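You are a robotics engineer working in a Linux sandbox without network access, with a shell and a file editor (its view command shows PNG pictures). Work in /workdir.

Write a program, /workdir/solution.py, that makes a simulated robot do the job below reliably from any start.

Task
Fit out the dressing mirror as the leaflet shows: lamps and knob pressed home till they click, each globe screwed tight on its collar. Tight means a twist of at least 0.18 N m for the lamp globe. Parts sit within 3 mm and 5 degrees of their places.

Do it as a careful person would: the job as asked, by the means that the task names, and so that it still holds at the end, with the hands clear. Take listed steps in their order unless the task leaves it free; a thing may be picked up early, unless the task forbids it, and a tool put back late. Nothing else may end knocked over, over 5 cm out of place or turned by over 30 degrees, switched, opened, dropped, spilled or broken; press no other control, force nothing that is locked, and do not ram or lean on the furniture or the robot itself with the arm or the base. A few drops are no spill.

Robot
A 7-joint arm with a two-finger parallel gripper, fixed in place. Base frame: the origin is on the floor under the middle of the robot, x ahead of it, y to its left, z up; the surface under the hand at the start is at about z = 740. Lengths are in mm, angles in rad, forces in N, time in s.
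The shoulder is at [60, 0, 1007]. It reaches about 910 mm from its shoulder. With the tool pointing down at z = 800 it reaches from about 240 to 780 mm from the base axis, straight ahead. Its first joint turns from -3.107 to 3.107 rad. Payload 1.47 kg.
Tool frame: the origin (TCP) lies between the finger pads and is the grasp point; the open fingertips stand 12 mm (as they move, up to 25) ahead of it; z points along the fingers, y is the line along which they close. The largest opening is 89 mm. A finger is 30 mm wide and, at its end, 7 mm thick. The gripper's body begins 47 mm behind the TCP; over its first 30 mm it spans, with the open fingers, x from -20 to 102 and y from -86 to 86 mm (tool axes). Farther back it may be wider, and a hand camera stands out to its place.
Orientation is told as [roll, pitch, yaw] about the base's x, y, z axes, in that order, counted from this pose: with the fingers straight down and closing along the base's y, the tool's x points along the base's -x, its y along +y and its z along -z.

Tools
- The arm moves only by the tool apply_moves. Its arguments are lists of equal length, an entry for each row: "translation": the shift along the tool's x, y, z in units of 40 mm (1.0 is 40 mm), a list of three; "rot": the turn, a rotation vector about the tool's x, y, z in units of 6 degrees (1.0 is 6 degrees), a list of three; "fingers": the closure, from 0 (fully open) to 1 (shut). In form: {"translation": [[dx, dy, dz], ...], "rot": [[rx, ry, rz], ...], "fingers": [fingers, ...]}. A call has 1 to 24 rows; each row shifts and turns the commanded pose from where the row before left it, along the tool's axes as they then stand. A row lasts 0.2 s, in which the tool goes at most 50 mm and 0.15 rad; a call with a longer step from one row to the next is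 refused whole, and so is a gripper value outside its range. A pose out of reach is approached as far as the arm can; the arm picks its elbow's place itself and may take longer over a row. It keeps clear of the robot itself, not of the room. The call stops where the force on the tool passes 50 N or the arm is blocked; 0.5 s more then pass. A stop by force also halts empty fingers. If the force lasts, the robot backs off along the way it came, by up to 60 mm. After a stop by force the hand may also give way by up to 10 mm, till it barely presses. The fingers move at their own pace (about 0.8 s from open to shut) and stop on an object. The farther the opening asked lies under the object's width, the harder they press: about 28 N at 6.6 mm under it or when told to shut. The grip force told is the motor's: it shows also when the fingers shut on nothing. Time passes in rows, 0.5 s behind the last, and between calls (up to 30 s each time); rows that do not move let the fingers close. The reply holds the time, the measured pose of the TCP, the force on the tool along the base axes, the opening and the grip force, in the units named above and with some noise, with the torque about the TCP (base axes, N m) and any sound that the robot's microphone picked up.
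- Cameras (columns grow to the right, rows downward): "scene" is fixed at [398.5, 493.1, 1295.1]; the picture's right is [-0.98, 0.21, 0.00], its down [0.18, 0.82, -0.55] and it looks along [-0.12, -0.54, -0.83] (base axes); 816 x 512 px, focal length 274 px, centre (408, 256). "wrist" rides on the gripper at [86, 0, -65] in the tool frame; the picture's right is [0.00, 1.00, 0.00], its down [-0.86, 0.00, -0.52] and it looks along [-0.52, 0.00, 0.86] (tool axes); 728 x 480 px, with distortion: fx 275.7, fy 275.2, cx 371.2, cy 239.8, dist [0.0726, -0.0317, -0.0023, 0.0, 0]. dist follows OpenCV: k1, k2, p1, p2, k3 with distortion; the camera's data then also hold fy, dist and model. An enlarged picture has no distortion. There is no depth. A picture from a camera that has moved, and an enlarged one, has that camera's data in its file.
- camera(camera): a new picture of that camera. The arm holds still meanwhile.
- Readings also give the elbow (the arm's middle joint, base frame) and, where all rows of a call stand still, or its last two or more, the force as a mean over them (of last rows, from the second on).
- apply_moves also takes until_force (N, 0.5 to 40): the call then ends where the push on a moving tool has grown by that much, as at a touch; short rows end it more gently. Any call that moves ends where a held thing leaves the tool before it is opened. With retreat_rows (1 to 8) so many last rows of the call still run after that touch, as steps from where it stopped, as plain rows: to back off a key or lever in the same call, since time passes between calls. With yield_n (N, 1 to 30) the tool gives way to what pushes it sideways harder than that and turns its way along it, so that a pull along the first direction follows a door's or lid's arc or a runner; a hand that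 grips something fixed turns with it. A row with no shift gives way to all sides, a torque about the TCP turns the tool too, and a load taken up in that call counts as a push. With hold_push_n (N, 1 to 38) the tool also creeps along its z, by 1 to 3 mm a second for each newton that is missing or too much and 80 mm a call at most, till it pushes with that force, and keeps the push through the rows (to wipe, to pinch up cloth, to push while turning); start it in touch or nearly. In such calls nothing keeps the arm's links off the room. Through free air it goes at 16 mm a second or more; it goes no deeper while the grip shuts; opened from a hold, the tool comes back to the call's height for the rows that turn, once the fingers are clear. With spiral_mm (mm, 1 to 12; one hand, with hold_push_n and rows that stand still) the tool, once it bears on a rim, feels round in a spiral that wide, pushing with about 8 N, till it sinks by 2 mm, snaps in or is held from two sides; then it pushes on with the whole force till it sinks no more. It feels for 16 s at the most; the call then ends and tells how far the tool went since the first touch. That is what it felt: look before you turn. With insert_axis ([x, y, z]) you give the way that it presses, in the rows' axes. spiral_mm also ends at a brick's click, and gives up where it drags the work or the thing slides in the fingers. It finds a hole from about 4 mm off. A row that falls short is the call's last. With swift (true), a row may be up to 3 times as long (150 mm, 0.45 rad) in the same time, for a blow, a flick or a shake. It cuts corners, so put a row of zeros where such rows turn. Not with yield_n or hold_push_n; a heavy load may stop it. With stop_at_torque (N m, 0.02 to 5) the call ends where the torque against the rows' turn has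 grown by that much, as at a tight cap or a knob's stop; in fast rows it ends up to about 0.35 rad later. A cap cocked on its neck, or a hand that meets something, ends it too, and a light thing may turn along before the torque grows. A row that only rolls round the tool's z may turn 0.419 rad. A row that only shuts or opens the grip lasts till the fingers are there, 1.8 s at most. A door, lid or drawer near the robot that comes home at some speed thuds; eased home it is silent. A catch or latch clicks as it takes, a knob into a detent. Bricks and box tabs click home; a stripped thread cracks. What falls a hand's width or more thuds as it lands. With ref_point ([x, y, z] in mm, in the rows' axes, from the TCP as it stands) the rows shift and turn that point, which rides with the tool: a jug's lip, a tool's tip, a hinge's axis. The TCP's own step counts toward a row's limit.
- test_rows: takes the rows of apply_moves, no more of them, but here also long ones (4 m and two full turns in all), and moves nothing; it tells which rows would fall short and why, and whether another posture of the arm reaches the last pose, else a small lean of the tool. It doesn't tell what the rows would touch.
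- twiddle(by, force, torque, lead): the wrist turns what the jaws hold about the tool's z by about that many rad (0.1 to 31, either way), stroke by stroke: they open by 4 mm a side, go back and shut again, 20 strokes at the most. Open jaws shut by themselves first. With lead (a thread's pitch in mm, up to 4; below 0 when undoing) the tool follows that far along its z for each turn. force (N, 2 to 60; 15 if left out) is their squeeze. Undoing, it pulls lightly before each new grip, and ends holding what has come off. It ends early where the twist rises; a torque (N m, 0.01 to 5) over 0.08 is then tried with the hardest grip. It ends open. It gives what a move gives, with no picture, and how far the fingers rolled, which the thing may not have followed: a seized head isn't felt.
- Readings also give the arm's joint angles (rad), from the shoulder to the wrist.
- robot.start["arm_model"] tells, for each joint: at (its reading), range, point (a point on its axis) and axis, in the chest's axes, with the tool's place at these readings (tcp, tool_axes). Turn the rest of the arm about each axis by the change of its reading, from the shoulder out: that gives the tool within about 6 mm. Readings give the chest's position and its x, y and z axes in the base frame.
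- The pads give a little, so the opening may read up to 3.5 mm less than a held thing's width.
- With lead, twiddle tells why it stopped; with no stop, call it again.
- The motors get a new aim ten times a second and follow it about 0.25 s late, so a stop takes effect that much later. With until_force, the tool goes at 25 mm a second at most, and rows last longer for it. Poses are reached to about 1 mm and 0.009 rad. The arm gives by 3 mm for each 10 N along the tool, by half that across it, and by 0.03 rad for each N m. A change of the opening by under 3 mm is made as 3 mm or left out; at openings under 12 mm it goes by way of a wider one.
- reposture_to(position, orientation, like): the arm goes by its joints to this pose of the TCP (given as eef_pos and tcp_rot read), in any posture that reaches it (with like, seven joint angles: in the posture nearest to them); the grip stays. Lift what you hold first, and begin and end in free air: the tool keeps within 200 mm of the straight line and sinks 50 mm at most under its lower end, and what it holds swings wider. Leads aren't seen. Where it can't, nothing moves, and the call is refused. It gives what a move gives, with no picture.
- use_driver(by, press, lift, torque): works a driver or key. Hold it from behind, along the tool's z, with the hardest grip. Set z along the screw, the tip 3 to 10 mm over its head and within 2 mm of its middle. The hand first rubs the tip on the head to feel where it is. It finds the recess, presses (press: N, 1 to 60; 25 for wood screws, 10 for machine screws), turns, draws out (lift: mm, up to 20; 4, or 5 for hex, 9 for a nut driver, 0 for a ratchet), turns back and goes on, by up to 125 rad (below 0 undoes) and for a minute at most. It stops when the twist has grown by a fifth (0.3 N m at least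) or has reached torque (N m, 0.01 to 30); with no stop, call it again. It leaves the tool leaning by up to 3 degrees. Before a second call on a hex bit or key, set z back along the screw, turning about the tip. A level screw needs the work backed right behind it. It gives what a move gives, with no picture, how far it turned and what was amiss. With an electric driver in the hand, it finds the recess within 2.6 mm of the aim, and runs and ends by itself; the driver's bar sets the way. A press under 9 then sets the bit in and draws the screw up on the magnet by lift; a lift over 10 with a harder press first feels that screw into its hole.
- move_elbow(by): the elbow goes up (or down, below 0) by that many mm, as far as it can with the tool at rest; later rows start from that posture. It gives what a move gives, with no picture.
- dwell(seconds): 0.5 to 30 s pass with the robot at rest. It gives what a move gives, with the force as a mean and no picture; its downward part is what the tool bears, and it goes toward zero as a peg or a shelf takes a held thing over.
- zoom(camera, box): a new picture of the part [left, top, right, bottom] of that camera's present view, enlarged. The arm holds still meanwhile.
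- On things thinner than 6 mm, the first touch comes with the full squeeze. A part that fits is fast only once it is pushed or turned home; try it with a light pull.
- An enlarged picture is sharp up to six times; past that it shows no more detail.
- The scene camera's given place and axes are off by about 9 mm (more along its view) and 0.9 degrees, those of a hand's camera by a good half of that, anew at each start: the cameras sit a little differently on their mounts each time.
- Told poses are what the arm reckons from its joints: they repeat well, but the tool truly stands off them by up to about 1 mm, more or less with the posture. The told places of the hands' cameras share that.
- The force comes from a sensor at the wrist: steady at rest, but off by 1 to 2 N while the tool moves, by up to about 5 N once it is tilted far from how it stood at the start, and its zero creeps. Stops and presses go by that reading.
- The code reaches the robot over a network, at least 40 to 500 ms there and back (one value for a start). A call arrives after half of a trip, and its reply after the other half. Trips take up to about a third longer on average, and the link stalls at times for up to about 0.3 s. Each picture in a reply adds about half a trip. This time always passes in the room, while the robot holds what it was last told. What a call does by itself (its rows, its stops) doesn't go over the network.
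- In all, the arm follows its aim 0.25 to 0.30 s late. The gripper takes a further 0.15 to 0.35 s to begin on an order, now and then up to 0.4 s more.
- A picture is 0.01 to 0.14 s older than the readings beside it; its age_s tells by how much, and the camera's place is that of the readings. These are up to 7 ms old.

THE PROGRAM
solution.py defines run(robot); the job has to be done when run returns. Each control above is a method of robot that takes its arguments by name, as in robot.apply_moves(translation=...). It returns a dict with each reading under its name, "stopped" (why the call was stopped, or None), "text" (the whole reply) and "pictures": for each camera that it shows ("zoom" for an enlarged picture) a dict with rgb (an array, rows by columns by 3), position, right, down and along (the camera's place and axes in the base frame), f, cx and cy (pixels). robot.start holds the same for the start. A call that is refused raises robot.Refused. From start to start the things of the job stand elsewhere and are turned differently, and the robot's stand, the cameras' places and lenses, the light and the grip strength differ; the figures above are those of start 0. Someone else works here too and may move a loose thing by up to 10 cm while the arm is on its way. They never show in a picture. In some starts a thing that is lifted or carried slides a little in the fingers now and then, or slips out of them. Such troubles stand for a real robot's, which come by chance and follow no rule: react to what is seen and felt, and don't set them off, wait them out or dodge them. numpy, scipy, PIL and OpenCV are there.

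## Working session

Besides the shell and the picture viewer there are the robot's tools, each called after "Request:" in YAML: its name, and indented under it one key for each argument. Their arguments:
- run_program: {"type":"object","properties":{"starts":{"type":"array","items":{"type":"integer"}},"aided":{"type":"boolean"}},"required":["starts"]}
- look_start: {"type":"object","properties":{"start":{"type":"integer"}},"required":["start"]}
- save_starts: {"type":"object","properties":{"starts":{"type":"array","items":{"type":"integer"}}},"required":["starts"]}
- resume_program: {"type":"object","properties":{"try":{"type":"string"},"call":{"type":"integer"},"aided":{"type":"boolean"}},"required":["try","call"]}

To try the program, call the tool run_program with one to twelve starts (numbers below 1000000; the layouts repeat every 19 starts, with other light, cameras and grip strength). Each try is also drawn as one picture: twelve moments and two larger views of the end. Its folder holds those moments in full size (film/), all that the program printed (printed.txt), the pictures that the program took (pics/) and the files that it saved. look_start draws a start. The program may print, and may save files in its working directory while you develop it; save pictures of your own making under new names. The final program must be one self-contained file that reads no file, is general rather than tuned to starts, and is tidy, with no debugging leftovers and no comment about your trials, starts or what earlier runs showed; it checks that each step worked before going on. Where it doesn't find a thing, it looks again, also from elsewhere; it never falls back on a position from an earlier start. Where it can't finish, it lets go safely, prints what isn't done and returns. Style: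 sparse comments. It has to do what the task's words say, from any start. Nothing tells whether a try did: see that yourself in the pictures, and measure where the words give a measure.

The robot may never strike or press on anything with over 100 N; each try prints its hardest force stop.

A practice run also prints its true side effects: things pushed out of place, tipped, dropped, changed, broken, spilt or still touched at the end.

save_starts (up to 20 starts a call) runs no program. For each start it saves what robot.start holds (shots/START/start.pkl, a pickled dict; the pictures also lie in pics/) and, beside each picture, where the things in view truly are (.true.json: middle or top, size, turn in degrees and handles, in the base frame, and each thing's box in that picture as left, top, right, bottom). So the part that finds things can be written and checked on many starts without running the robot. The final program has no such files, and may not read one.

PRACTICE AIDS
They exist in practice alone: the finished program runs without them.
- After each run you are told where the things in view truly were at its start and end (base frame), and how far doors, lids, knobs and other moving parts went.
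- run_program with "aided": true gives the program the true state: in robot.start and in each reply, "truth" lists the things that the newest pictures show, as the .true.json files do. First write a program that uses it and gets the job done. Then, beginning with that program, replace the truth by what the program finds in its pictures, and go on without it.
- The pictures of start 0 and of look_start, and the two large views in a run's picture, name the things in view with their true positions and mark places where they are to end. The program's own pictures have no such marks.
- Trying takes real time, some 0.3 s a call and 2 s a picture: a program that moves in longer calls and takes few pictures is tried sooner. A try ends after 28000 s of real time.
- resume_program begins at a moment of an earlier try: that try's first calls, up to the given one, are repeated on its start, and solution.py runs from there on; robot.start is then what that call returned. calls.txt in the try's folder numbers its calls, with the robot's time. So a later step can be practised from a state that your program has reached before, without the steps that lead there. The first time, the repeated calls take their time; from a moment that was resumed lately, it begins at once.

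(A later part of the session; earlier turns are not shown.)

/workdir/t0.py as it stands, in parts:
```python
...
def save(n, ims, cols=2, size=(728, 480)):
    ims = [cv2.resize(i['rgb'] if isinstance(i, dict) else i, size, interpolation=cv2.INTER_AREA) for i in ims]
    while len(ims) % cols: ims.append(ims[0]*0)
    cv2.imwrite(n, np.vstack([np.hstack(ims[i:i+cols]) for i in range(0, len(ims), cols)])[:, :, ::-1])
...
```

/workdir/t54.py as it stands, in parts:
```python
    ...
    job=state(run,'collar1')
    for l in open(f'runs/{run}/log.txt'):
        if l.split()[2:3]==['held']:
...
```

```bash
cd /workdir; grep -H -E "STOP|NO ROUTE|REFUSED" runs/051_*/log.txt | grep -v "test: the held" | sed 's/runs\/051_start//; s/\/log.txt//' | cut -c1-330
```

```text
100: 113 #20 STOP stopped in row 14: the force on the tool passed its limit at 50 N (the readings are from after the stop); the commanded pose is now the measured one  [473.50 -51.30 798.20] [0.30 0.30 1.50] 39.50 [run:1772 install:1734 place:1722 insert:1617 move:181]
100: 114 #20 STOP stopped in row 1: the force on the tool passed its limit at 50 N (the readings are from after the stop); the commanded pose is now the measured one  [473.00 -51.50 795.70] [0.60 -0.50 0.50] 39.50 [place:1722 insert:1626 check_hold:1501 grip:190 move:181]
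100: 115 #20 STOP stopped in row 1: the force on the tool passed its limit at 50 N (the readings are from after the stop); the commanded pose is now the measured one  [472.50 -51.70 794.50] [-0.10 -0.30 -0.10] 50.40 [install:1736 secure:1702 let_go:1537 grip:190 move:181]
100: 524 #61 REFUSED 2.80 [ 0.8  0.6 -0.   1.6 -0.2  1.3 -0.4] [ 0.9  0.6 -0.2  1.9 -1.2  1.2  2.4] [[ 0.9  0.6 -0.2  1.9 -1.2  1.2  2.4]]
101: 817 #80 REFUSED 2.80 [1.2 1.1 0.  0.8 0.4 1.  1.9] [ 1.5  0.4 -0.1  2.  -0.6  0.8 -1.3] [[ 1.3  0.7 -0.   1.4 -0.1  0.9  0.3] [ 1.5  0.4 -0.1  2.  -0.6  0.8 -1.3]]
103: 120 #20 STOP stopped in row 13: the force on the tool passed its limit at 50 N (the readings are from after the stop); the commanded pose is now the measured one  [490.60 263.20 795.30] [-0.90 0.00 0.40] 39.60 [run:1772 install:1734 place:1722 insert:1617 move:181]
103: 122 #20 STOP stopped in row 1: the force on the tool passed its limit at 50 N (the readings are from after the stop); the commanded pose is now the measured one  [490.80 264.00 797.70] [-1.60 0.50 1.20] 39.60 [place:1722 insert:1626 check_hold:1501 grip:190 move:181]
103: 132 #21 STOP stopped in row 13: the force on the tool passed its limit at 50 N (the readings are from after the stop); the commanded pose is now the measured one  [491.30 262.00 794.80] [-0.40 1.10 0.40] 39.60 [run:1772 install:1734 place:1722 insert:1617 move:181]
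103: 133 #21 STOP stopped in row 1: the force on the tool passed its limit at 50 N (the readings are from after the stop); the commanded pose is now the measured one  [491.10 261.80 794.60] [-1.80 -1.70 5.40] 39.60 [place:1722 insert:1626 check_hold:1501 grip:190 move:181]
103: 177 #25 STOP stopped in row 14: the force on the tool passed its limit at 50 N (the readings are from after the stop); the commanded pose is now the measured one  [327.20 420.10 797.40] [0.10 0.80 1.10] 39.20 [run:1772 install:1734 place:1722 insert:1617 move:181]
103: 178 #25 STOP stopped in row 1: the force on the tool passed its limit at 50 N (the readings are from after the stop); the commanded pose is now the measured one  [326.60 419.30 794.50] [-0.90 0.20 0.00] 39.20 [place:1722 insert:1626 check_hold:1501 grip:190 move:181]
108:1006 #90 STOP the arm has no room for the strokes  [306.70 487.90 819.90] [-0.20 0.10 -0.50] 47.30 [<module>:74 run:1772 install:1736 secure:1700 screw:1687]
108:1010 #90 NO ROUTE [306.7 487.9 820.5] [396.8 421.  995.3] [ 2.   0.8 -1.1  1.9  0.8  1.   3.1] [ 1.3  0.1 -0.4  2.   0.   0.9 -0. ]
108:1011 #90 NO ROUTE [306.7 487.9 820.5] [396.8 421.  995.3] [ 2.   0.8 -1.1  1.9  0.8  1.   3.1] [ 1.3  0.1 -0.4  2.   0.   0.9 -0. ]
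108:1012 #90 NO ROUTE [306.7 487.9 820.5] [396.8 421.  995.3] [ 2.   0.8 -1.1  1.9  0.8  1.   3.1] [ 1.3  0.1 -0.4  2.   0.   0.9 -0. ]
108:1013 #90 NO ROUTE [306.7 487.9 820.5] [371.2 467.4 995.3] [ 2.   0.8 -1.1  1.9  0.8  1.   3.1] [ 1.1  0.2 -0.1  1.8 -0.2  1.1  1. ]
108:1014 #90 NO ROUTE [306.7 487.9 820.5] [371.2 467.4 995.3] [ 2.   0.8 -1.1  1.9  0.8  1.   3.1] [ 1.1  0.2 -0.1  1.8 -0.2  1.1  1. ]
108:1014 #90 NO ROUTE [306.7 487.9 820.5] [371.2 467.4 995.3] [ 2.   0.8 -1.1  1.9  0.8  1.   3.1] [ 1.1  0.2 -0.1  1.8 -0.2  1.1  1. ]
108:1015 #90 NO ROUTE [306.7 487.9 820.5] [447.6 406.2 995.3] [ 2.   0.8 -1.1  1.9  0.8  1.   3.1] [ 0.9  0.2 -0.2  1.8  0.3  1.1 -1.1]
108:1016 #90 NO ROUTE [306.7 487.9 820.5] [447.6 406.2 995.3] [ 2.   0.8 -1.1  1.9  0.8  1.   3.1] [ 0.9  0.2 -0.2  1.8  0.3  1.1 -1.1]
108:1017 #90 NO ROUTE [306.7 487.9 820.5] [447.6 406.2 995.3] [ 2.   0.8 -1.1  1.9  0.8  1.   3.1] [ 0.9  0.2 -0.2  1.8  0.3  1.1 -1.1]
108:1018 #90 NO ROUTE [306.7 487.9 820.5] [277.  429.1 995.3] [ 2.   0.8 -1.1  1.9  0.8  1.   3.1] [ 1.2 -0.1 -0.1  2.2 -0.   0.9  0. ]
108:1019 #90 NO ROUTE [306.7 487.9 820.5] [277.  429.1 995.3] [ 2.   0.8 -1.1  1.9  0.8  1.   3.1] [ 1.2 -0.1 -0.1  2.2 -0.   0.9  0. ]
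108:1020 #90 NO ROUTE [306.7 487.9 820.5] [277.  429.1 995.3] [ 2.   0.8 -1.1  1.9  0.8  1.   3.1] [ 1.2 -0.1 -0.1  2.2 -0.   0.9  0. ]
108:1021 #90 NO ROUTE [306.7 487.9 820.5] [329.8 425.1 995.3] [ 2.   0.8 -1.1  1.9  0.8  1.   3.1] [ 0.6 -0.   0.3  2.   0.2  1.  -1.1]
108:1022 #90 NO ROUTE [306.7 488.  820.5] [329.8 425.1 995.3] [ 2.   0.8 -1.1  1.9  0.8  1.   3.1] [ 0.6 -0.   0.3  2.   0.2  1.  -1.1]
108:1022 #90 NO ROUTE [306.7 487.9 820.5] [329.8 425.1 995.3] [ 2.   0.8 -1.1  1.9  0.8  1.   3.1] [ 0.6 -0.   0.3  2.   0.2  1.  -1.1]
108:1023 #90 NO ROUTE [306.7 487.9 820.5] [242.5 469.2 995.3] [ 2.   0.8 -1.1  1.9  0.8  1.   3.1] [ 1.6 -0.  -0.3  2.  -0.2  1.   1.1]
108:1024 #90 NO ROUTE [306.7 487.9 820.5] [242.5 469.2 995.3] [ 2.   0.8 -1.1  1.9  0.8  1.   3.1] [ 1.6 -0.  -0.3  2.  -0.2  1.   1.1]
108:1025 #90 NO ROUTE [306.7 487.9 820.5] [242.5 469.2 995.3] [ 2.   0.8 -1.1  1.9  0.8  1.   3.1] [ 1.6 -0.  -0.3  2.  -0.2  1.   1.1]
108:1026 #90 NO ROUTE [306.7 487.9 820.5] [ -3.2 476.7 995.3] [ 2.   0.8 -1.1  1.9  0.8  1.   3.1] [ 1.8 -0.1 -0.1  2.2 -0.   0.9  0. ]
108:1027 #90 NO ROUTE [306.7 487.9 820.5] [ -3.2 476.7 995.3] [ 2.   0.8 -1.1  1.9  0.8  1.   3.1] [ 1.8 -0.1 -0.1  2.2 -0.   0.9  0. ]
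108:1028 #90 NO ROUTE [306.7 487.9 820.5] [ -3.2 476.7 995.3] [ 2.   0.8 -1.1  1.9  0.8  1.   3.1] [ 1.8 -0.1 -0.1  2.2 -0.   0.9  0. ]
108:1028 #90 NO ROUTE [306.7 487.9 820.5] [ 42.6 503.2 995.3] [ 2.   0.8 -1.1  1.9  0.8  1.   3.1] [ 1.2 -0.   0.3  2.   0.2  1.  -1.1]
108:1029 #90 NO ROUTE [306.7 487.9 820.5] [ 42.6 503.2 995.3] [ 2.   0.8 -1.1  1.9  0.8  1.   3.1] [ 1.2 -0.   0.3  2.   0.2  1.  -1.1]
108:1030 #90 NO ROUTE [306.7 487.9 820.5] [ 42.6 503.2 995.3] [ 2.   0.8 -1.1  1.9  0.8  1.   3.1] [ 1.2 -0.   0.3  2.   0.2  1.  -1.1]
108:1031 #90 NO ROUTE [306.7 487.9 820.5] [-54.4 490.3 995.3] [ 2.   0.8 -1.1  1.9  0.8  1.   3.1] [ 2.2 -0.  -0.3  2.  -0.2  1.   1.1]
108:1032 #90 NO ROUTE [306.7 487.9 820.5] [-54.4 490.3 995.3] [ 2.   0.8 -1.1  1.9  0.8  1.   3.1] [ 2.2 -0.  -0.3  2.  -0.2  1.   1.1]
108:1033 #90 NO ROUTE [306.7 487.9 820.5] [-54.4 490.3 995.3] [ 2.   0.8 -1.1  1.9  0.8  1.   3.1] [ 2.2 -0.  -0.3  2.  -0.2  1.   1.1]
108:1034 #90 NO ROUTE [306.7 487.9 820.5] [481.4 231.6 995.3] [ 2.   0.8 -1.1  1.9  0.8  1.   3.1] [ 0.6 -0.1 -0.1  2.2 -0.   0.9  0. ]
108:1034 #90 NO ROUTE [306.7 487.9 820.5] [481.4 231.6 995.3] [ 2.   0.8 -1.1  1.9  0.8  1.   3.1] [ 0.6 -0.1 -0.1  2.2 -0.   0.9  0. ]
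108:1035 #90 NO ROUTE [306.7 487.9 820.5] [481.4 231.6 995.3] [ 2.   0.8 -1.1  1.9  0.8  1.   3.1] [ 0.6 -0.1 -0.1  2.2 -0.   0.9  0. ]
108:1036 #90 NO ROUTE [306.7 487.9 820.5] [522.7 198.5 995.3] [ 2.   0.8 -1.1  1.9  0.8  1.   3.1] [ 0.  -0.   0.3  2.   0.2  1.  -1.1]
108:1037 #90 NO ROUTE [306.7 487.9 820.5] [522.7 198.5 995.3] [ 2.   0.8 -1.1  1.9  0.8  1.   3.1] [ 0.  -0.   0.3  2.   0.2  1.  -1.1]
108:1038 #90 NO ROUTE [306.7 487.9 820.5] [522.7 198.5 995.3] [ 2.   0.8 -1.1  1.9  0.8  1.   3.1] [ 0.  -0.   0.3  2.   0.2  1.  -1.1]
108:1039 #90 NO ROUTE [306.7 487.9 820.5] [475.5 284.3 995.3] [ 2.   0.8 -1.1  1.9  0.8  1.   3.1] [ 1.  -0.  -0.3  2.  -0.2  1.   1.1]
108:1040 #90 NO ROUTE [306.7 487.9 820.5] [475.5 284.3 995.3] [ 2.   0.8 -1.1  1.9  0.8  1.   3.1] [ 1.  -0.  -0.3  2.  -0.2  1.   1.1]
108:1041 #90 NO ROUTE [306.7 487.9 820.5] [475.5 284.3 995.3] [ 2.   0.8 -1.1  1.9  0.8  1.   3.1] [ 1.  -0.  -0.3  2.  -0.2  1.   1.1]
108:1042 #90 NO ROUTE [306.7 487.9 820.5] [-261.3  357.7  995.3] [ 2.   0.8 -1.1  1.9  0.8  1.   3.1] [ 2.4 -0.1 -0.1  2.2 -0.   0.9  0. ]
108:1042 #90 NO ROUTE [306.7 487.9 820.5] [-261.3  357.7  995.3] [ 2.   0.8 -1.1  1.9  0.8  1.   3.1] [ 2.4 -0.1 -0.1  2.2 -0.   0.9  0. ]
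108:1043 #90 NO ROUTE [306.7 487.9 820.5] [-261.3  357.7  995.3] [ 2.   0.8 -1.1  1.9  0.8  1.   3.1] [ 2.4 -0.1 -0.1  2.2 -0.   0.9  0. ]
108:1044 #90 NO ROUTE [306.7 487.9 820.5] [-238.5  405.5  995.3] [ 2.   0.8 -1.1  1.9  0.8  1.   3.1] [ 1.8 -0.   0.3  2.   0.2  1.  -1.1]
108:1045 #90 NO ROUTE [306.7 487.9 820.5] [-238.5  405.5  995.3] [ 2.   0.8 -1.1  1.9  0.8  1.   3.1] [ 1.8 -0.   0.3  2.   0.2  1.  -1.1]
108:1046 #90 NO ROUTE [306.7 487.9 820.5] [-238.5  405.5  995.3] [ 2.   0.8 -1.1  1.9  0.8  1.   3.1] [ 1.8 -0.   0.3  2.   0.2  1.  -1.1]
108:1047 #90 NO ROUTE [306.7 487.9 820.5] [-311.2  340.1  995.3] [ 2.   0.8 -1.1  1.9  0.8  1.   3.1] [ 2.8 -0.  -0.3  2.  -0.2  1.   1.1]
108:1048 #90 NO ROUTE [306.7 487.9 820.5] [-311.2  340.1  995.3] [ 2.   0.8 -1.1  1.9  0.8  1.   3.1] [ 2.8 -0.  -0.3  2.  -0.2  1.   1.1]
108:1049 #90 NO ROUTE [306.7 487.9 820.5] [-311.2  340.1  995.3] [ 2.   0.8 -1.1  1.9  0.8  1.   3.1] [ 2.8 -0.  -0.3  2.  -0.2  1.   1.1]
108:1050 #90 NO ROUTE [306.7 487.9 820.5] [538.5 -46.7 995.3] [ 2.   0.8 -1.1  1.9  0.8  1.   3.1] [ 0.  -0.1 -0.1  2.2 -0.   0.9  0. ]
108:1050 #90 NO ROUTE [306.7 487.9 820.5] [538.5 -46.7 995.3] [ 2.   0.8 -1.1  1.9  0.8  1.   3.1] [ 0.  -0.1 -0.1  2.2 -0.   0.9  0. ]
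108:1051 #90 NO ROUTE [306.7 487.9 820.5] [538.5 -46.7 995.3] [ 2.   0.8 -1.1  1.9  0.8  1.   3.1] [ 0.  -0.1 -0.1  2.2 -0.   0.9  0. ]
108:1052 #90 NO ROUTE [306.7 487.9 820.5] [554.  -97.4 995.3] [ 2.   0.8 -1.1  1.9  0.8  1.   3.1] [-0.6 -0.   0.3  2.   0.2  1.  -1.1]
108:1053 #90 NO ROUTE [306.7 487.9 820.5] [554.  -97.4 995.3] [ 2.   0.8 -1.1  1.9  0.8  1.   3.1] [-0.6 -0.   0.3  2.   0.2  1.  -1.1]
108:1054 #90 NO ROUTE [306.7 487.9 820.5] [554.  -97.4 995.3] [ 2.   0.8 -1.1  1.9  0.8  1.   3.1] [-0.6 -0.   0.3  2.   0.2  1.  -1.1]
108:1055 #90 NO ROUTE [306.7 487.9 820.5] [563.5  -0.  995.3] [ 2.   0.8 -1.1  1.9  0.8  1.   3.1] [ 0.4 -0.  -0.3  2.  -0.2  1.   1.1]
108:1056 #90 NO ROUTE [306.7 487.9 820.5] [563.5  -0.  995.3] [ 2.   0.8 -1.1  1.9  0.8  1.   3.1] [ 0.4 -0.  -0.3  2.  -0.2  1.   1.1]
108:1057 #90 NO ROUTE [306.7 487.9 820.5] [563.5  -0.  995.3] [ 2.   0.8 -1.1  1.9  0.8  1.   3.1] [ 0.4 -0.  -0.3  2.  -0.2  1.   1.1]
112: 282 #40 REFUSED 2.80 [ 1.2 -0.1  0.4  2.4  0.   0.6 -0. ] [ 2.   0.5 -0.1  1.8 -0.6  1.2  2.3] [[ 2.   0.5 -0.1  1.8 -0.6  1.2  2.3]]
112: 284 #40 REFUSED 1.20 [ 1.6  0.2  0.2  2.1 -0.3  0.9  1.1] [ 2.   0.5 -0.1  1.8 -0.6  1.2  2.3] [[ 1.6  0.2  0.1  2.1 -0.3  0.9  1.1] [ 2.   0.5 -0.1  1.8 -0.6  1.2  2.3]]
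112:1780 #149 REFUSED 2.80 [ 1.6 -0.4  0.1  2.5  0.1  0.8 -0. ] [ 2.4 -0.3 -0.1  2.6 -1.   0.9  2.1] [[ 2.4 -0.3 -0.1  2.6 -1.   0.9  2.1]]
112:1782 #149 REFUSED 1.20 [ 1.9 -0.4  0.   2.6 -0.4  0.8  1. ] [ 2.4 -0.3 -0.1  2.6 -1.   0.9  2.1] [[ 2.  -0.3 -0.   2.6 -0.5  0.9  1. ] [ 2.4 -0.3 -0.1  2.6 -1.   0.9  2.1]]
112:1784 #149 REFUSED 1.20 [ 1.9 -0.   0.1  2.2 -0.4  1.   0.9] [ 1.9 -0.3  0.3  2.7 -0.8  0.8  2. ] [[ 1.9 -0.3  0.3  2.7 -0.8  0.8  2. ]]
112:1786 #149 REFUSED 0.80 [ 1.9 -0.   0.1  2.2 -0.4  0.9  0.9] [ 1.6 -0.3  0.6  2.7 -0.7  0.7  1.9] [[ 1.7 -0.2  0.3  2.4 -0.6  0.8  1.4] [ 1.6 -0.3  0.6  2.7 -0.7  0.7  1.9]]
112:1788 #149 REFUSED 2.80 [ 1.9 -0.   0.1  2.2 -0.4  0.9  0.9] [ 2.4 -0.3 -0.1  2.6 -1.   0.9  2.1] [[ 2.4 -0.3 -0.1  2.6 -1.   0.9  2.1]]
112:1788 #149 REFUSED 1.20 [ 1.9 -0.   0.1  2.2 -0.4  0.9  0.9] [ 2.4 -0.3 -0.1  2.6 -1.   0.9  2.1] [[ 2.4 -0.3 -0.1  2.6 -1.   0.9  2.1]]
112:1790 #149 REFUSED 1.20 [ 1.9 -0.   0.1  2.2 -0.4  0.9  0.9] [ 1.9 -0.3  0.3  2.7 -0.8  0.8  2. ] [[ 1.9 -0.3  0.3  2.7 -0.8  0.8  2. ]]
112:1791 #149 REFUSED 0.80 [ 1.9 -0.   0.1  2.2 -0.4  0.9  0.9] [ 1.6 -0.3  0.6  2.7 -0.7  0.7  1.9] [[ 1.7 -0.2  0.3  2.4 -0.6  0.8  1.4] [ 1.6 -0.3  0.6  2.7 -0.7  0.7  1.9]]
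112:1793 #149 REFUSED 2.80 [ 1.9 -0.   0.1  2.2 -0.4  0.9  0.9] [ 2.4 -0.3 -0.1  2.6 -1.   0.9  2.1] [[ 2.4 -0.3 -0.1  2.6 -1.   0.9  2.1]]
112:1793 #149 REFUSED 1.20 [ 1.9 -0.   0.1  2.2 -0.4  0.9  0.9] [ 2.4 -0.3 -0.1  2.6 -1.   0.9  2.1] [[ 2.4 -0.3 -0.1  2.6 -1.   0.9  2.1]]
112:1795 #149 REFUSED 1.20 [ 1.9 -0.   0.1  2.2 -0.4  0.9  0.9] [ 1.9 -0.3  0.3  2.7 -0.8  0.8  2. ] [[ 1.9 -0.3  0.3  2.7 -0.8  0.8  2. ]]
112:1797 #149 REFUSED 0.80 [ 1.9 -0.   0.1  2.2 -0.4  0.9  0.9] [ 1.6 -0.3  0.6  2.7 -0.7  0.7  1.9] [[ 1.7 -0.2  0.3  2.4 -0.6  0.8  1.4] [ 1.6 -0.3  0.6  2.7 -0.7  0.7  1.9]]
115: 161 #24 STOP stopped in row 18: the force on the tool passed its limit at 50 N (the readings are from after the stop); the commanded pose is now the measured one  [505.40 167.70 793.60] [0.40 0.00 0.80] 39.70 [run:1772 install:1734 place:1722 insert:1617 move:181]
115: 162 #24 STOP stopped in row 1: the force on the tool passed its limit at 50 N (the readings are from after the stop); the commanded pose is now the measured one  [505.30 167.60 793.10] [0.70 0.20 1.00] 39.70 [place:1722 insert:1626 check_hold:1501 grip:190 move:181]
115:1985 #202 STOP the held thing left the tool; the commanded pose is now the measured one  [553.20 -182.60 823.40] [0.00 -0.20 0.70] 0.00 [place:1726 lay_down:1550 travel:1259 fly:239 jump:221]
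116: 975 #98 REFUSED 2.80 [ 1.6 -0.4 -0.   2.5 -0.1  0.9  0.4] [ 2.   0.5 -0.   1.6 -0.3  0.7  0.7] [[ 2.   0.5 -0.   1.6 -0.3  0.7  0.7]]
116: 975 #98 REFUSED 1.20 [ 1.6 -0.4 -0.   2.5 -0.1  0.9  0.4] [ 2.   0.5 -0.   1.6 -0.3  0.7  0.7] [[ 2.   0.5 -0.   1.6 -0.3  0.7  0.7]]
116: 980 #98 REFUSED 1.20 [ 1.6 -0.1 -0.   2.2 -0.1  0.9  0.4] [ 2.2  0.5 -0.3  1.6 -0.1  0.7  0.6] [[ 2.2  0.5 -0.3  1.6 -0.1  0.7  0.6]]
```

```bash
cd /workdir && sed -n '/===== globe 1/,$p' runs/051_start108/log.txt | cut -c1-260; echo; sed -n '/===== daylight 5/,$p' runs/051_start116/log.txt | cut -c1-260
```

```text
 890 #87 ===== globe 1 real 2146
 898 #89 hover globe[541.9 247.6 773.7] t1 1.49 1.34 (array([ 0.9, -0.4,  0.7]), 0)
 898 #89 grasp globe [541.9 247.6 773.7] 0.62 cost 0.42 pitch 0.00 46.53 56.53 [-0.5 -0.  14.2]
 904 #89 shut 46.20 [-0.20 -0.30 -0.40]
 909 #90 held [-0.8  0.3 -0.1] -0.57 -1.09 0.07 [1.20 1.45 1.46 1.46]
 909 #90 seat [-0.3 -0.  -0. ] 0.68
 916 #90 insert globe 1 room 10.00 depth 3.92 off [ 0.2 -0. ] [-0.30 0.00 0.10] True 
 983 #90 twiddle [-0.3 -0.  18.1] 68.00 {'stopped': None, 'fingers rolled': 13.107, 'strokes': 9} 
1006 #90 STOP the arm has no room for the strokes  [306.70 487.90 819.90] [-0.20 0.10 -0.50] 47.30 [<module>:74 run:1772 install:1736 secure:1700 screw:1687]
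1006 #90 twiddle [-0.3  0.1 19. ] 47.30 {'stopped': 'the arm has no room for the strokes', 'fingers rolled': 0.0, 'strokes': 3} 
1009 #90 TROUBLE the globe is not home
1009 #90   at [306.7 487.9 820.5] 66.00 None 
1010 #90 NO ROUTE [306.7 487.9 820.5] [396.8 421.  995.3] [ 2.   0.8 -1.1  1.9  0.8  1.   3.1] [ 1.3  0.1 -0.4  2.   0.   0.9 -0. ]
1011 #90 NO ROUTE [306.7 487.9 820.5] [396.8 421.  995.3] [ 2.   0.8 -1.1  1.9  0.8  1.   3.1] [ 1.3  0.1 -0.4  2.   0.   0.9 -0. ]
1012 #90 NO ROUTE [306.7 487.9 820.5] [396.8 421.  995.3] [ 2.   0.8 -1.1  1.9  0.8  1.   3.1] [ 1.3  0.1 -0.4  2.   0.   0.9 -0. ]
1013 #90 NO ROUTE [306.7 487.9 820.5] [371.2 467.4 995.3] [ 2.   0.8 -1.1  1.9  0.8  1.   3.1] [ 1.1  0.2 -0.1  1.8 -0.2  1.1  1. ]
1014 #90 NO ROUTE [306.7 487.9 820.5] [371.2 467.4 995.3] [ 2.   0.8 -1.1  1.9  0.8  1.   3.1] [ 1.1  0.2 -0.1  1.8 -0.2  1.1  1. ]
1014 #90 NO ROUTE [306.7 487.9 820.5] [371.2 467.4 995.3] [ 2.   0.8 -1.1  1.9  0.8  1.   3.1] [ 1.1  0.2 -0.1  1.8 -0.2  1.1  1. ]
1015 #90 NO ROUTE [306.7 487.9 820.5] [447.6 406.2 995.3] [ 2.   0.8 -1.1  1.9  0.8  1.   3.1] [ 0.9  0.2 -0.2  1.8  0.3  1.1 -1.1]
1016 #90 NO ROUTE [306.7 487.9 820.5] [447.6 406.2 995.3] [ 2.   0.8 -1.1  1.9  0.8  1.   3.1] [ 0.9  0.2 -0.2  1.8  0.3  1.1 -1.1]
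1017 #90 NO ROUTE [306.7 487.9 820.5] [447.6 406.2 995.3] [ 2.   0.8 -1.1  1.9  0.8  1.   3.1] [ 0.9  0.2 -0.2  1.8  0.3  1.1 -1.1]
1018 #90 NO ROUTE [306.7 487.9 820.5] [277.  429.1 995.3] [ 2.   0.8 -1.1  1.9  0.8  1.   3.1] [ 1.2 -0.1 -0.1  2.2 -0.   0.9  0. ]
1019 #90 NO ROUTE [306.7 487.9 820.5] [277.  429.1 995.3] [ 2.   0.8 -1.1  1.9  0.8  1.   3.1] [ 1.2 -0.1 -0.1  2.2 -0.   0.9  0. ]
1020 #90 NO ROUTE [306.7 487.9 820.5] [277.  429.1 995.3] [ 2.   0.8 -1.1  1.9  0.8  1.   3.1] [ 1.2 -0.1 -0.1  2.2 -0.   0.9  0. ]
1021 #90 NO ROUTE [306.7 487.9 820.5] [329.8 425.1 995.3] [ 2.   0.8 -1.1  1.9  0.8  1.   3.1] [ 0.6 -0.   0.3  2.   0.2  1.  -1.1]
1022 #90 NO ROUTE [306.7 488.  820.5] [329.8 425.1 995.3] [ 2.   0.8 -1.1  1.9  0.8  1.   3.1] [ 0.6 -0.   0.3  2.   0.2  1.  -1.1]
1022 #90 NO ROUTE [306.7 487.9 820.5] [329.8 425.1 995.3] [ 2.   0.8 -1.1  1.9  0.8  1.   3.1] [ 0.6 -0.   0.3  2.   0.2  1.  -1.1]
1023 #90 NO ROUTE [306.7 487.9 820.5] [242.5 469.2 995.3] [ 2.   0.8 -1.1  1.9  0.8  1.   3.1] [ 1.6 -0.  -0.3  2.  -0.2  1.   1.1]
1024 #90 NO ROUTE [306.7 487.9 820.5] [242.5 469.2 995.3] [ 2.   0.8 -1.1  1.9  0.8  1.   3.1] [ 1.6 -0.  -0.3  2.  -0.2  1.   1.1]
1025 #90 NO ROUTE [306.7 487.9 820.5] [242.5 469.2 995.3] [ 2.   0.8 -1.1  1.9  0.8  1.   3.1] [ 1.6 -0.  -0.3  2.  -0.2  1.   1.1]
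1026 #90 NO ROUTE [306.7 487.9 820.5] [ -3.2 476.7 995.3] [ 2.   0.8 -1.1  1.9  0.8  1.   3.1] [ 1.8 -0.1 -0.1  2.2 -0.   0.9  0. ]
1027 #90 NO ROUTE [306.7 487.9 820.5] [ -3.2 476.7 995.3] [ 2.   0.8 -1.1  1.9  0.8  1.   3.1] [ 1.8 -0.1 -0.1  2.2 -0.   0.9  0. ]
1028 #90 NO ROUTE [306.7 487.9 820.5] [ -3.2 476.7 995.3] [ 2.   0.8 -1.1  1.9  0.8  1.   3.1] [ 1.8 -0.1 -0.1  2.2 -0.   0.9  0. ]
1028 #90 NO ROUTE [306.7 487.9 820.5] [ 42.6 503.2 995.3] [ 2.   0.8 -1.1  1.9  0.8  1.   3.1] [ 1.2 -0.   0.3  2.   0.2  1.  -1.1]
1029 #90 NO ROUTE [306.7 487.9 820.5] [ 42.6 503.2 995.3] [ 2.   0.8 -1.1  1.9  0.8  1.   3.1] [ 1.2 -0.   0.3  2.   0.2  1.  -1.1]
1030 #90 NO ROUTE [306.7 487.9 820.5] [ 42.6 503.2 995.3] [ 2.   0.8 -1.1  1.9  0.8  1.   3.1] [ 1.2 -0.   0.3  2.   0.2  1.  -1.1]
1031 #90 NO ROUTE [306.7 487.9 820.5] [-54.4 490.3 995.3] [ 2.   0.8 -1.1  1.9  0.8  1.   3.1] [ 2.2 -0.  -0.3  2.  -0.2  1.   1.1]
1032 #90 NO ROUTE [306.7 487.9 820.5] [-54.4 490.3 995.3] [ 2.   0.8 -1.1  1.9  0.8  1.   3.1] [ 2.2 -0.  -0.3  2.  -0.2  1.   1.1]
1033 #90 NO ROUTE [306.7 487.9 820.5] [-54.4 490.3 995.3] [ 2.   0.8 -1.1  1.9  0.8  1.   3.1] [ 2.2 -0.  -0.3  2.  -0.2  1.   1.1]
1034 #90 NO ROUTE [306.7 487.9 820.5] [481.4 231.6 995.3] [ 2.   0.8 -1.1  1.9  0.8  1.   3.1] [ 0.6 -0.1 -0.1  2.2 -0.   0.9  0. ]
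1034 #90 NO ROUTE [306.7 487.9 820.5] [481.4 231.6 995.3] [ 2.   0.8 -1.1  1.9  0.8  1.   3.1] [ 0.6 -0.1 -0.1  2.2 -0.   0.9  0. ]
1035 #90 NO ROUTE [306.7 487.9 820.5] [481.4 231.6 995.3] [ 2.   0.8 -1.1  1.9  0.8  1.   3.1] [ 0.6 -0.1 -0.1  2.2 -0.   0.9  0. ]
1036 #90 NO ROUTE [306.7 487.9 820.5] [522.7 198.5 995.3] [ 2.   0.8 -1.1  1.9  0.8  1.   3.1] [ 0.  -0.   0.3  2.   0.2  1.  -1.1]
1037 #90 NO ROUTE [306.7 487.9 820.5] [522.7 198.5 995.3] [ 2.   0.8 -1.1  1.9  0.8  1.   3.1] [ 0.  -0.   0.3  2.   0.2  1.  -1.1]
1038 #90 NO ROUTE [306.7 487.9 820.5] [522.7 198.5 995.3] [ 2.   0.8 -1.1  1.9  0.8  1.   3.1] [ 0.  -0.   0.3  2.   0.2  1.  -1.1]
1039 #90 NO ROUTE [306.7 487.9 820.5] [475.5 284.3 995.3] [ 2.   0.8 -1.1  1.9  0.8  1.   3.1] [ 1.  -0.  -0.3  2.  -0.2  1.   1.1]
1040 #90 NO ROUTE [306.7 487.9 820.5] [475.5 284.3 995.3] [ 2.   0.8 -1.1  1.9  0.8  1.   3.1] [ 1.  -0.  -0.3  2.  -0.2  1.   1.1]
1041 #90 NO ROUTE [306.7 487.9 820.5] [475.5 284.3 995.3] [ 2.   0.8 -1.1  1.9  0.8  1.   3.1] [ 1.  -0.  -0.3  2.  -0.2  1.   1.1]
1042 #90 NO ROUTE [306.7 487.9 820.5] [-261.3  357.7  995.3] [ 2.   0.8 -1.1  1.9  0.8  1.   3.1] [ 2.4 -0.1 -0.1  2.2 -0.   0.9  0. ]
1042 #90 NO ROUTE [306.7 487.9 820.5] [-261.3  357.7  995.3] [ 2.   0.8 -1.1  1.9  0.8  1.   3.1] [ 2.4 -0.1 -0.1  2.2 -0.   0.9  0. ]
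1043 #90 NO ROUTE [306.7 487.9 820.5] [-261.3  357.7  995.3] [ 2.   0.8 -1.1  1.9  0.8  1.   3.1] [ 2.4 -0.1 -0.1  2.2 -0.   0.9  0. ]
1044 #90 NO ROUTE [306.7 487.9 820.5] [-238.5  405.5  995.3] [ 2.   0.8 -1.1  1.9  0.8  1.   3.1] [ 1.8 -0.   0.3  2.   0.2  1.  -1.1]
1045 #90 NO ROUTE [306.7 487.9 820.5] [-238.5  405.5  995.3] [ 2.   0.8 -1.1  1.9  0.8  1.   3.1] [ 1.8 -0.   0.3  2.   0.2  1.  -1.1]
1046 #90 NO ROUTE [306.7 487.9 820.5] [-238.5  405.5  995.3] [ 2.   0.8 -1.1  1.9  0.8  1.   3.1] [ 1.8 -0.   0.3  2.   0.2  1.  -1.1]
1047 #90 NO ROUTE [306.7 487.9 820.5] [-311.2  340.1  995.3] [ 2.   0.8 -1.1  1.9  0.8  1.   3.1] [ 2.8 -0.  -0.3  2.  -0.2  1.   1.1]
1048 #90 NO ROUTE [306.7 487.9 820.5] [-311.2  340.1  995.3] [ 2.   0.8 -1.1  1.9  0.8  1.   3.1] [ 2.8 -0.  -0.3  2.  -0.2  1.   1.1]
1049 #90 NO ROUTE [306.7 487.9 820.5] [-311.2  340.1  995.3] [ 2.   0.8 -1.1  1.9  0.8  1.   3.1] [ 2.8 -0.  -0.3  2.  -0.2  1.   1.1]
1050 #90 NO ROUTE [306.7 487.9 820.5] [538.5 -46.7 995.3] [ 2.   0.8 -1.1  1.9  0.8  1.   3.1] [ 0.  -0.1 -0.1  2.2 -0.   0.9  0. ]
1050 #90 NO ROUTE [306.7 487.9 820.5] [538.5 -46.7 995.3] [ 2.   0.8 -1.1  1.9  0.8  1.   3.1] [ 0.  -0.1 -0.1  2.2 -0.   0.9  0. ]
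1051 #90 NO ROUTE [306.7 487.9 820.5] [538.5 -46.7 995.3] [ 2.   0.8 -1.1  1.9  0.8  1.   3.1] [ 0.  -0.1 -0.1  2.2 -0.   0.9  0. ]
1052 #90 NO ROUTE [306.7 487.9 820.5] [554.  -97.4 995.3] [ 2.   0.8 -1.1  1.9  0.8  1.   3.1] [-0.6 -0.   0.3  2.   0.2  1.  -1.1]
1053 #90 NO ROUTE [306.7 487.9 820.5] [554.  -97.4 995.3] [ 2.   0.8 -1.1  1.9  0.8  1.   3.1] [-0.6 -0.   0.3  2.   0.2  1.  -1.1]
1054 #90 NO ROUTE [306.7 487.9 820.5] [554.  -97.4 995.3] [ 2.   0.8 -1.1  1.9  0.8  1.   3.1] [-0.6 -0.   0.3  2.   0.2  1.  -1.1]
1055 #90 NO ROUTE [306.7 487.9 820.5] [563.5  -0.  995.3] [ 2.   0.8 -1.1  1.9  0.8  1.   3.1] [ 0.4 -0.  -0.3  2.  -0.2  1.   1.1]
1056 #90 NO ROUTE [306.7 487.9 820.5] [563.5  -0.  995.3] [ 2.   0.8 -1.1  1.9  0.8  1.   3.1] [ 0.4 -0.  -0.3  2.  -0.2  1.   1.1]
1057 #90 NO ROUTE [306.7 487.9 820.5] [563.5  -0.  995.3] [ 2.   0.8 -1.1  1.9  0.8  1.   3.1] [ 0.4 -0.  -0.3  2.  -0.2  1.   1.1]
1057 #90 end real 2361

 784 #70 ===== daylight 5 real 2219
 798 #72 hover daylight[390.  643.8 748.2] t89 0.66 -0.00
 798 #72 TROUBLE the daylight does not show under the hand
 798 #72   at [396.5 649.6 813.1] 55.20 None 
 808 #74 gone daylight [390.  643.8 748.2] 0.12
 808 #74 stock + daylight(455,641,747 t90 1.37) -
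 808 #74 TROUBLE there is no room to take the daylight
 808 #74   at [287.9 602.9 829.1] 55.20 None 
 826 #76 TROUBLE there is no room to take the daylight
 826 #76   at [351.7 608.4 829.1] 55.20 None 
 844 #78 TROUBLE there is no room to take the daylight
 844 #78   at [347.3 623.9 827.9] 55.20 None 
 862 #80 TROUBLE there is no room to take the daylight
 862 #80   at [351.1 608.8 828.5] 55.20 None 
 879 #82 TROUBLE there is no room to take the daylight
 879 #82   at [347.5 623.7 827.8] 55.20 None 
 895 #84 frame [422.6 412.4 768. ] -30.02 [-0.4 -0.3 10.2 -0.7 -0.5  2.   0.1] 8 [0.1 0.2 0.2]
 927 #94 gone knob [988.8 145.7 753.1] 0.64
 964 #96 frame [422.6 412.4 768. ] -30.00 [-0.4 -0.3 10.2 -0.7 -0.5  2.   0.1] 8 [0.2 0.3 0.5]
 975 #98 REFUSED 2.80 [ 1.6 -0.4 -0.   2.5 -0.1  0.9  0.4] [ 2.   0.5 -0.   1.6 -0.3  0.7  0.7] [[ 2.   0.5 -0.   1.6 -0.3  0.7  0.7]]
 975 #98 REFUSED 1.20 [ 1.6 -0.4 -0.   2.5 -0.1  0.9  0.4] [ 2.   0.5 -0.   1.6 -0.3  0.7  0.7] [[ 2.   0.5 -0.   1.6 -0.3  0.7  0.7]]
 980 #98 REFUSED 1.20 [ 1.6 -0.1 -0.   2.2 -0.1  0.9  0.4] [ 2.2  0.5 -0.3  1.6 -0.1  0.7  0.6] [[ 2.2  0.5 -0.3  1.6 -0.1  0.7  0.6]]
1002 #103 stock + knob(-156,730,754 t82 0.78) knob(-149,693,753 t90 0.74) -
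1041 #105 frame [422.7 412.6 768. ] -30.03 [-0.4 -0.3 10.2 -0.7 -0.5  2.   0.1] 8 [0.2 0.3 0.3]
1075 #116 gone knob [-156.5  730.2  754.1] 0.31
1075 #116 gone knob [-149.9  694.   753. ] 0.13
1075 #116 stock + globe(611,119,771 t82 0.95) - globe[610.6 118.  771.3] t95
1075 #116 end real 2972
```

```bash
cd /workdir && for s in 107 114 101; do echo == $s; sed -n '/===== knob/,$p' runs/051_start$s/log.txt | grep -v -E " frame |   at |REFUSED|push" | cut -c1-170 | sed -n 5,26p; done; python3 - <<'E'
from PIL import Image, ImageDraw
o=Image.new('RGB',(1632,1024))
for i,s in enumerate([116,107,114,108]):
    import glob
    f=sorted(glob.glob(f'/workdir/runs/051_start{s}/film/*.png'))[-1]
    im=Image.open(f).convert('RGB').resize((816,512)); ImageDraw.Draw(im).text((5,5),str(s),fill=(255,0,0)); o.paste(im,(i%2*816,i//2*512))
o.save('/workdir/my/o.png')
E
```

```text
== 107
1688 #120 STOP test: the held thing left the tool  [512.70 208.20 881.10] [0.20 0.50 0.70] 0.00 [insert:1605 peer:1593 travel:1259 fly:238 jump:221]
1688 #120 TROUBLE the arm was stopped on its way
1689 #120 TROUBLE the knob slipped from the fingers
1703 #124 stock + knob(653,87,760 t84 0.68) -
1823 #145 gone knob [653.6  87.  760.8] 0.61
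1887 #158 end real 4256
== 114
1715 #122 STOP test: the held thing left the tool  [518.40 26.90 887.10] [-0.50 -0.20 -1.00] 0.00 [insert:1605 peer:1593 travel:1259 fly:238 jump:221]
1715 #122 TROUBLE the arm was stopped on its way
1716 #122 TROUBLE the knob slipped from the fingers
1795 #138 stock + knob(659,-124,748 t179 1.09) -
1836 #140 hover knob[ 659.  -124.2  748.7] t180 0.93 1.05
1836 #140 grasp knob [ 659.  -124.2  748.7] 179.97 cost 29.65 pitch -35.03 26.00 36.00 [ 4.4  0.  23.4]
1843 #140 shut 26.00 [-0.80 0.10 -0.10]
1852 #141 held [-1.1  1.   0.2] 144.91 144.20 0.01 [0.76 0.79 0.81 0.81]
1852 #141 held [0. 0. 0.] 144.20 144.20 0.01 [0.43 0.68 0.76 0.79]
1859 #141 lay False [ 0.8 -0.  -0.9] knob[ 556.8 -140.   763.9] t90 54.00
1866 #142 gone knob [ 556.8 -140.   763.9] 0.58
1866 #142 TROUBLE the knob is not where it was
2003 #165 stock + globe(333,676,763 t123 0.80) knob(622,774,753 t99 0.77) -
2038 #166 gone knob [622.9 774.6 754. ] 0.27
2038 #166 TROUBLE the knob is not where it was
2090 #180 gone globe [333.8 676.5 763.5] 0.18
2090 #180 stock + knob(345,-272,753 t94 0.69) -
2155 #189 gone knob [ 345.1 -272.8  753.5] 0.27
2155 #189 stock + globe(332,675,763 t73 0.77) knob(622,774,753 t99 0.84) -
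2190 #190 gone knob [622.7 774.5 753.8] 0.31
2190 #190 TROUBLE the knob is not where it was
2241 #204 gone globe [332.4 675.4 763.5] 0.11
== 101
1677 #117 STOP test: the held thing left the tool  [522.30 244.70 883.00] [-0.10 -0.30 -0.30] 0.00 [insert:1605 peer:1593 travel:1259 fly:238 jump:221]
1677 #117 TROUBLE the arm was stopped on its way
1678 #117 TROUBLE the knob slipped from the fingers
1693 #121 gone knob [436.1  31.7 753.6] 0.17
1693 #121 gone knob [500.5 -24.6 753.1] 0.19
1758 #133 stock + knob(453,32,753 t92 0.78) knob(440,45,753 t94 0.74) -
1793 #134 gone knob [453.4  32.9 753.4] 0.52
1793 #134 gone knob [440.6  45.9 753.5] 0.67
1793 #134 TROUBLE the knob is not where it was
1855 #148 stock + knob(441,44,753 t94 0.81) knob(454,31,753 t95 0.69) -
1890 #149 gone knob [441.4  44.9 753.5] 0.66
1890 #149 gone knob [454.4  31.9 753.8] 0.48
1890 #149 TROUBLE the knob is not where it was
1896 #151 stock + knob(526,239,753 t86 0.70) -
1943 #163 gone knob [526.9 239.5 753.4] 0.58
1943 #163 stock + knob(441,45,753 t94 0.82) knob(454,32,753 t93 0.80) -
1977 #164 gone knob [441.3  45.1 753.5] 0.67
1977 #164 gone knob [454.1  32.  753.4] 0.45
1977 #164 TROUBLE the knob is not where it was
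2033 #178 stock + knob(441,45,753 t94 0.81) knob(453,32,753 t93 0.80) -
2066 #179 gone knob [441.   45.3 753.5] 0.64
2066 #179 gone knob [453.8  32.2 753.4] 0.42
```

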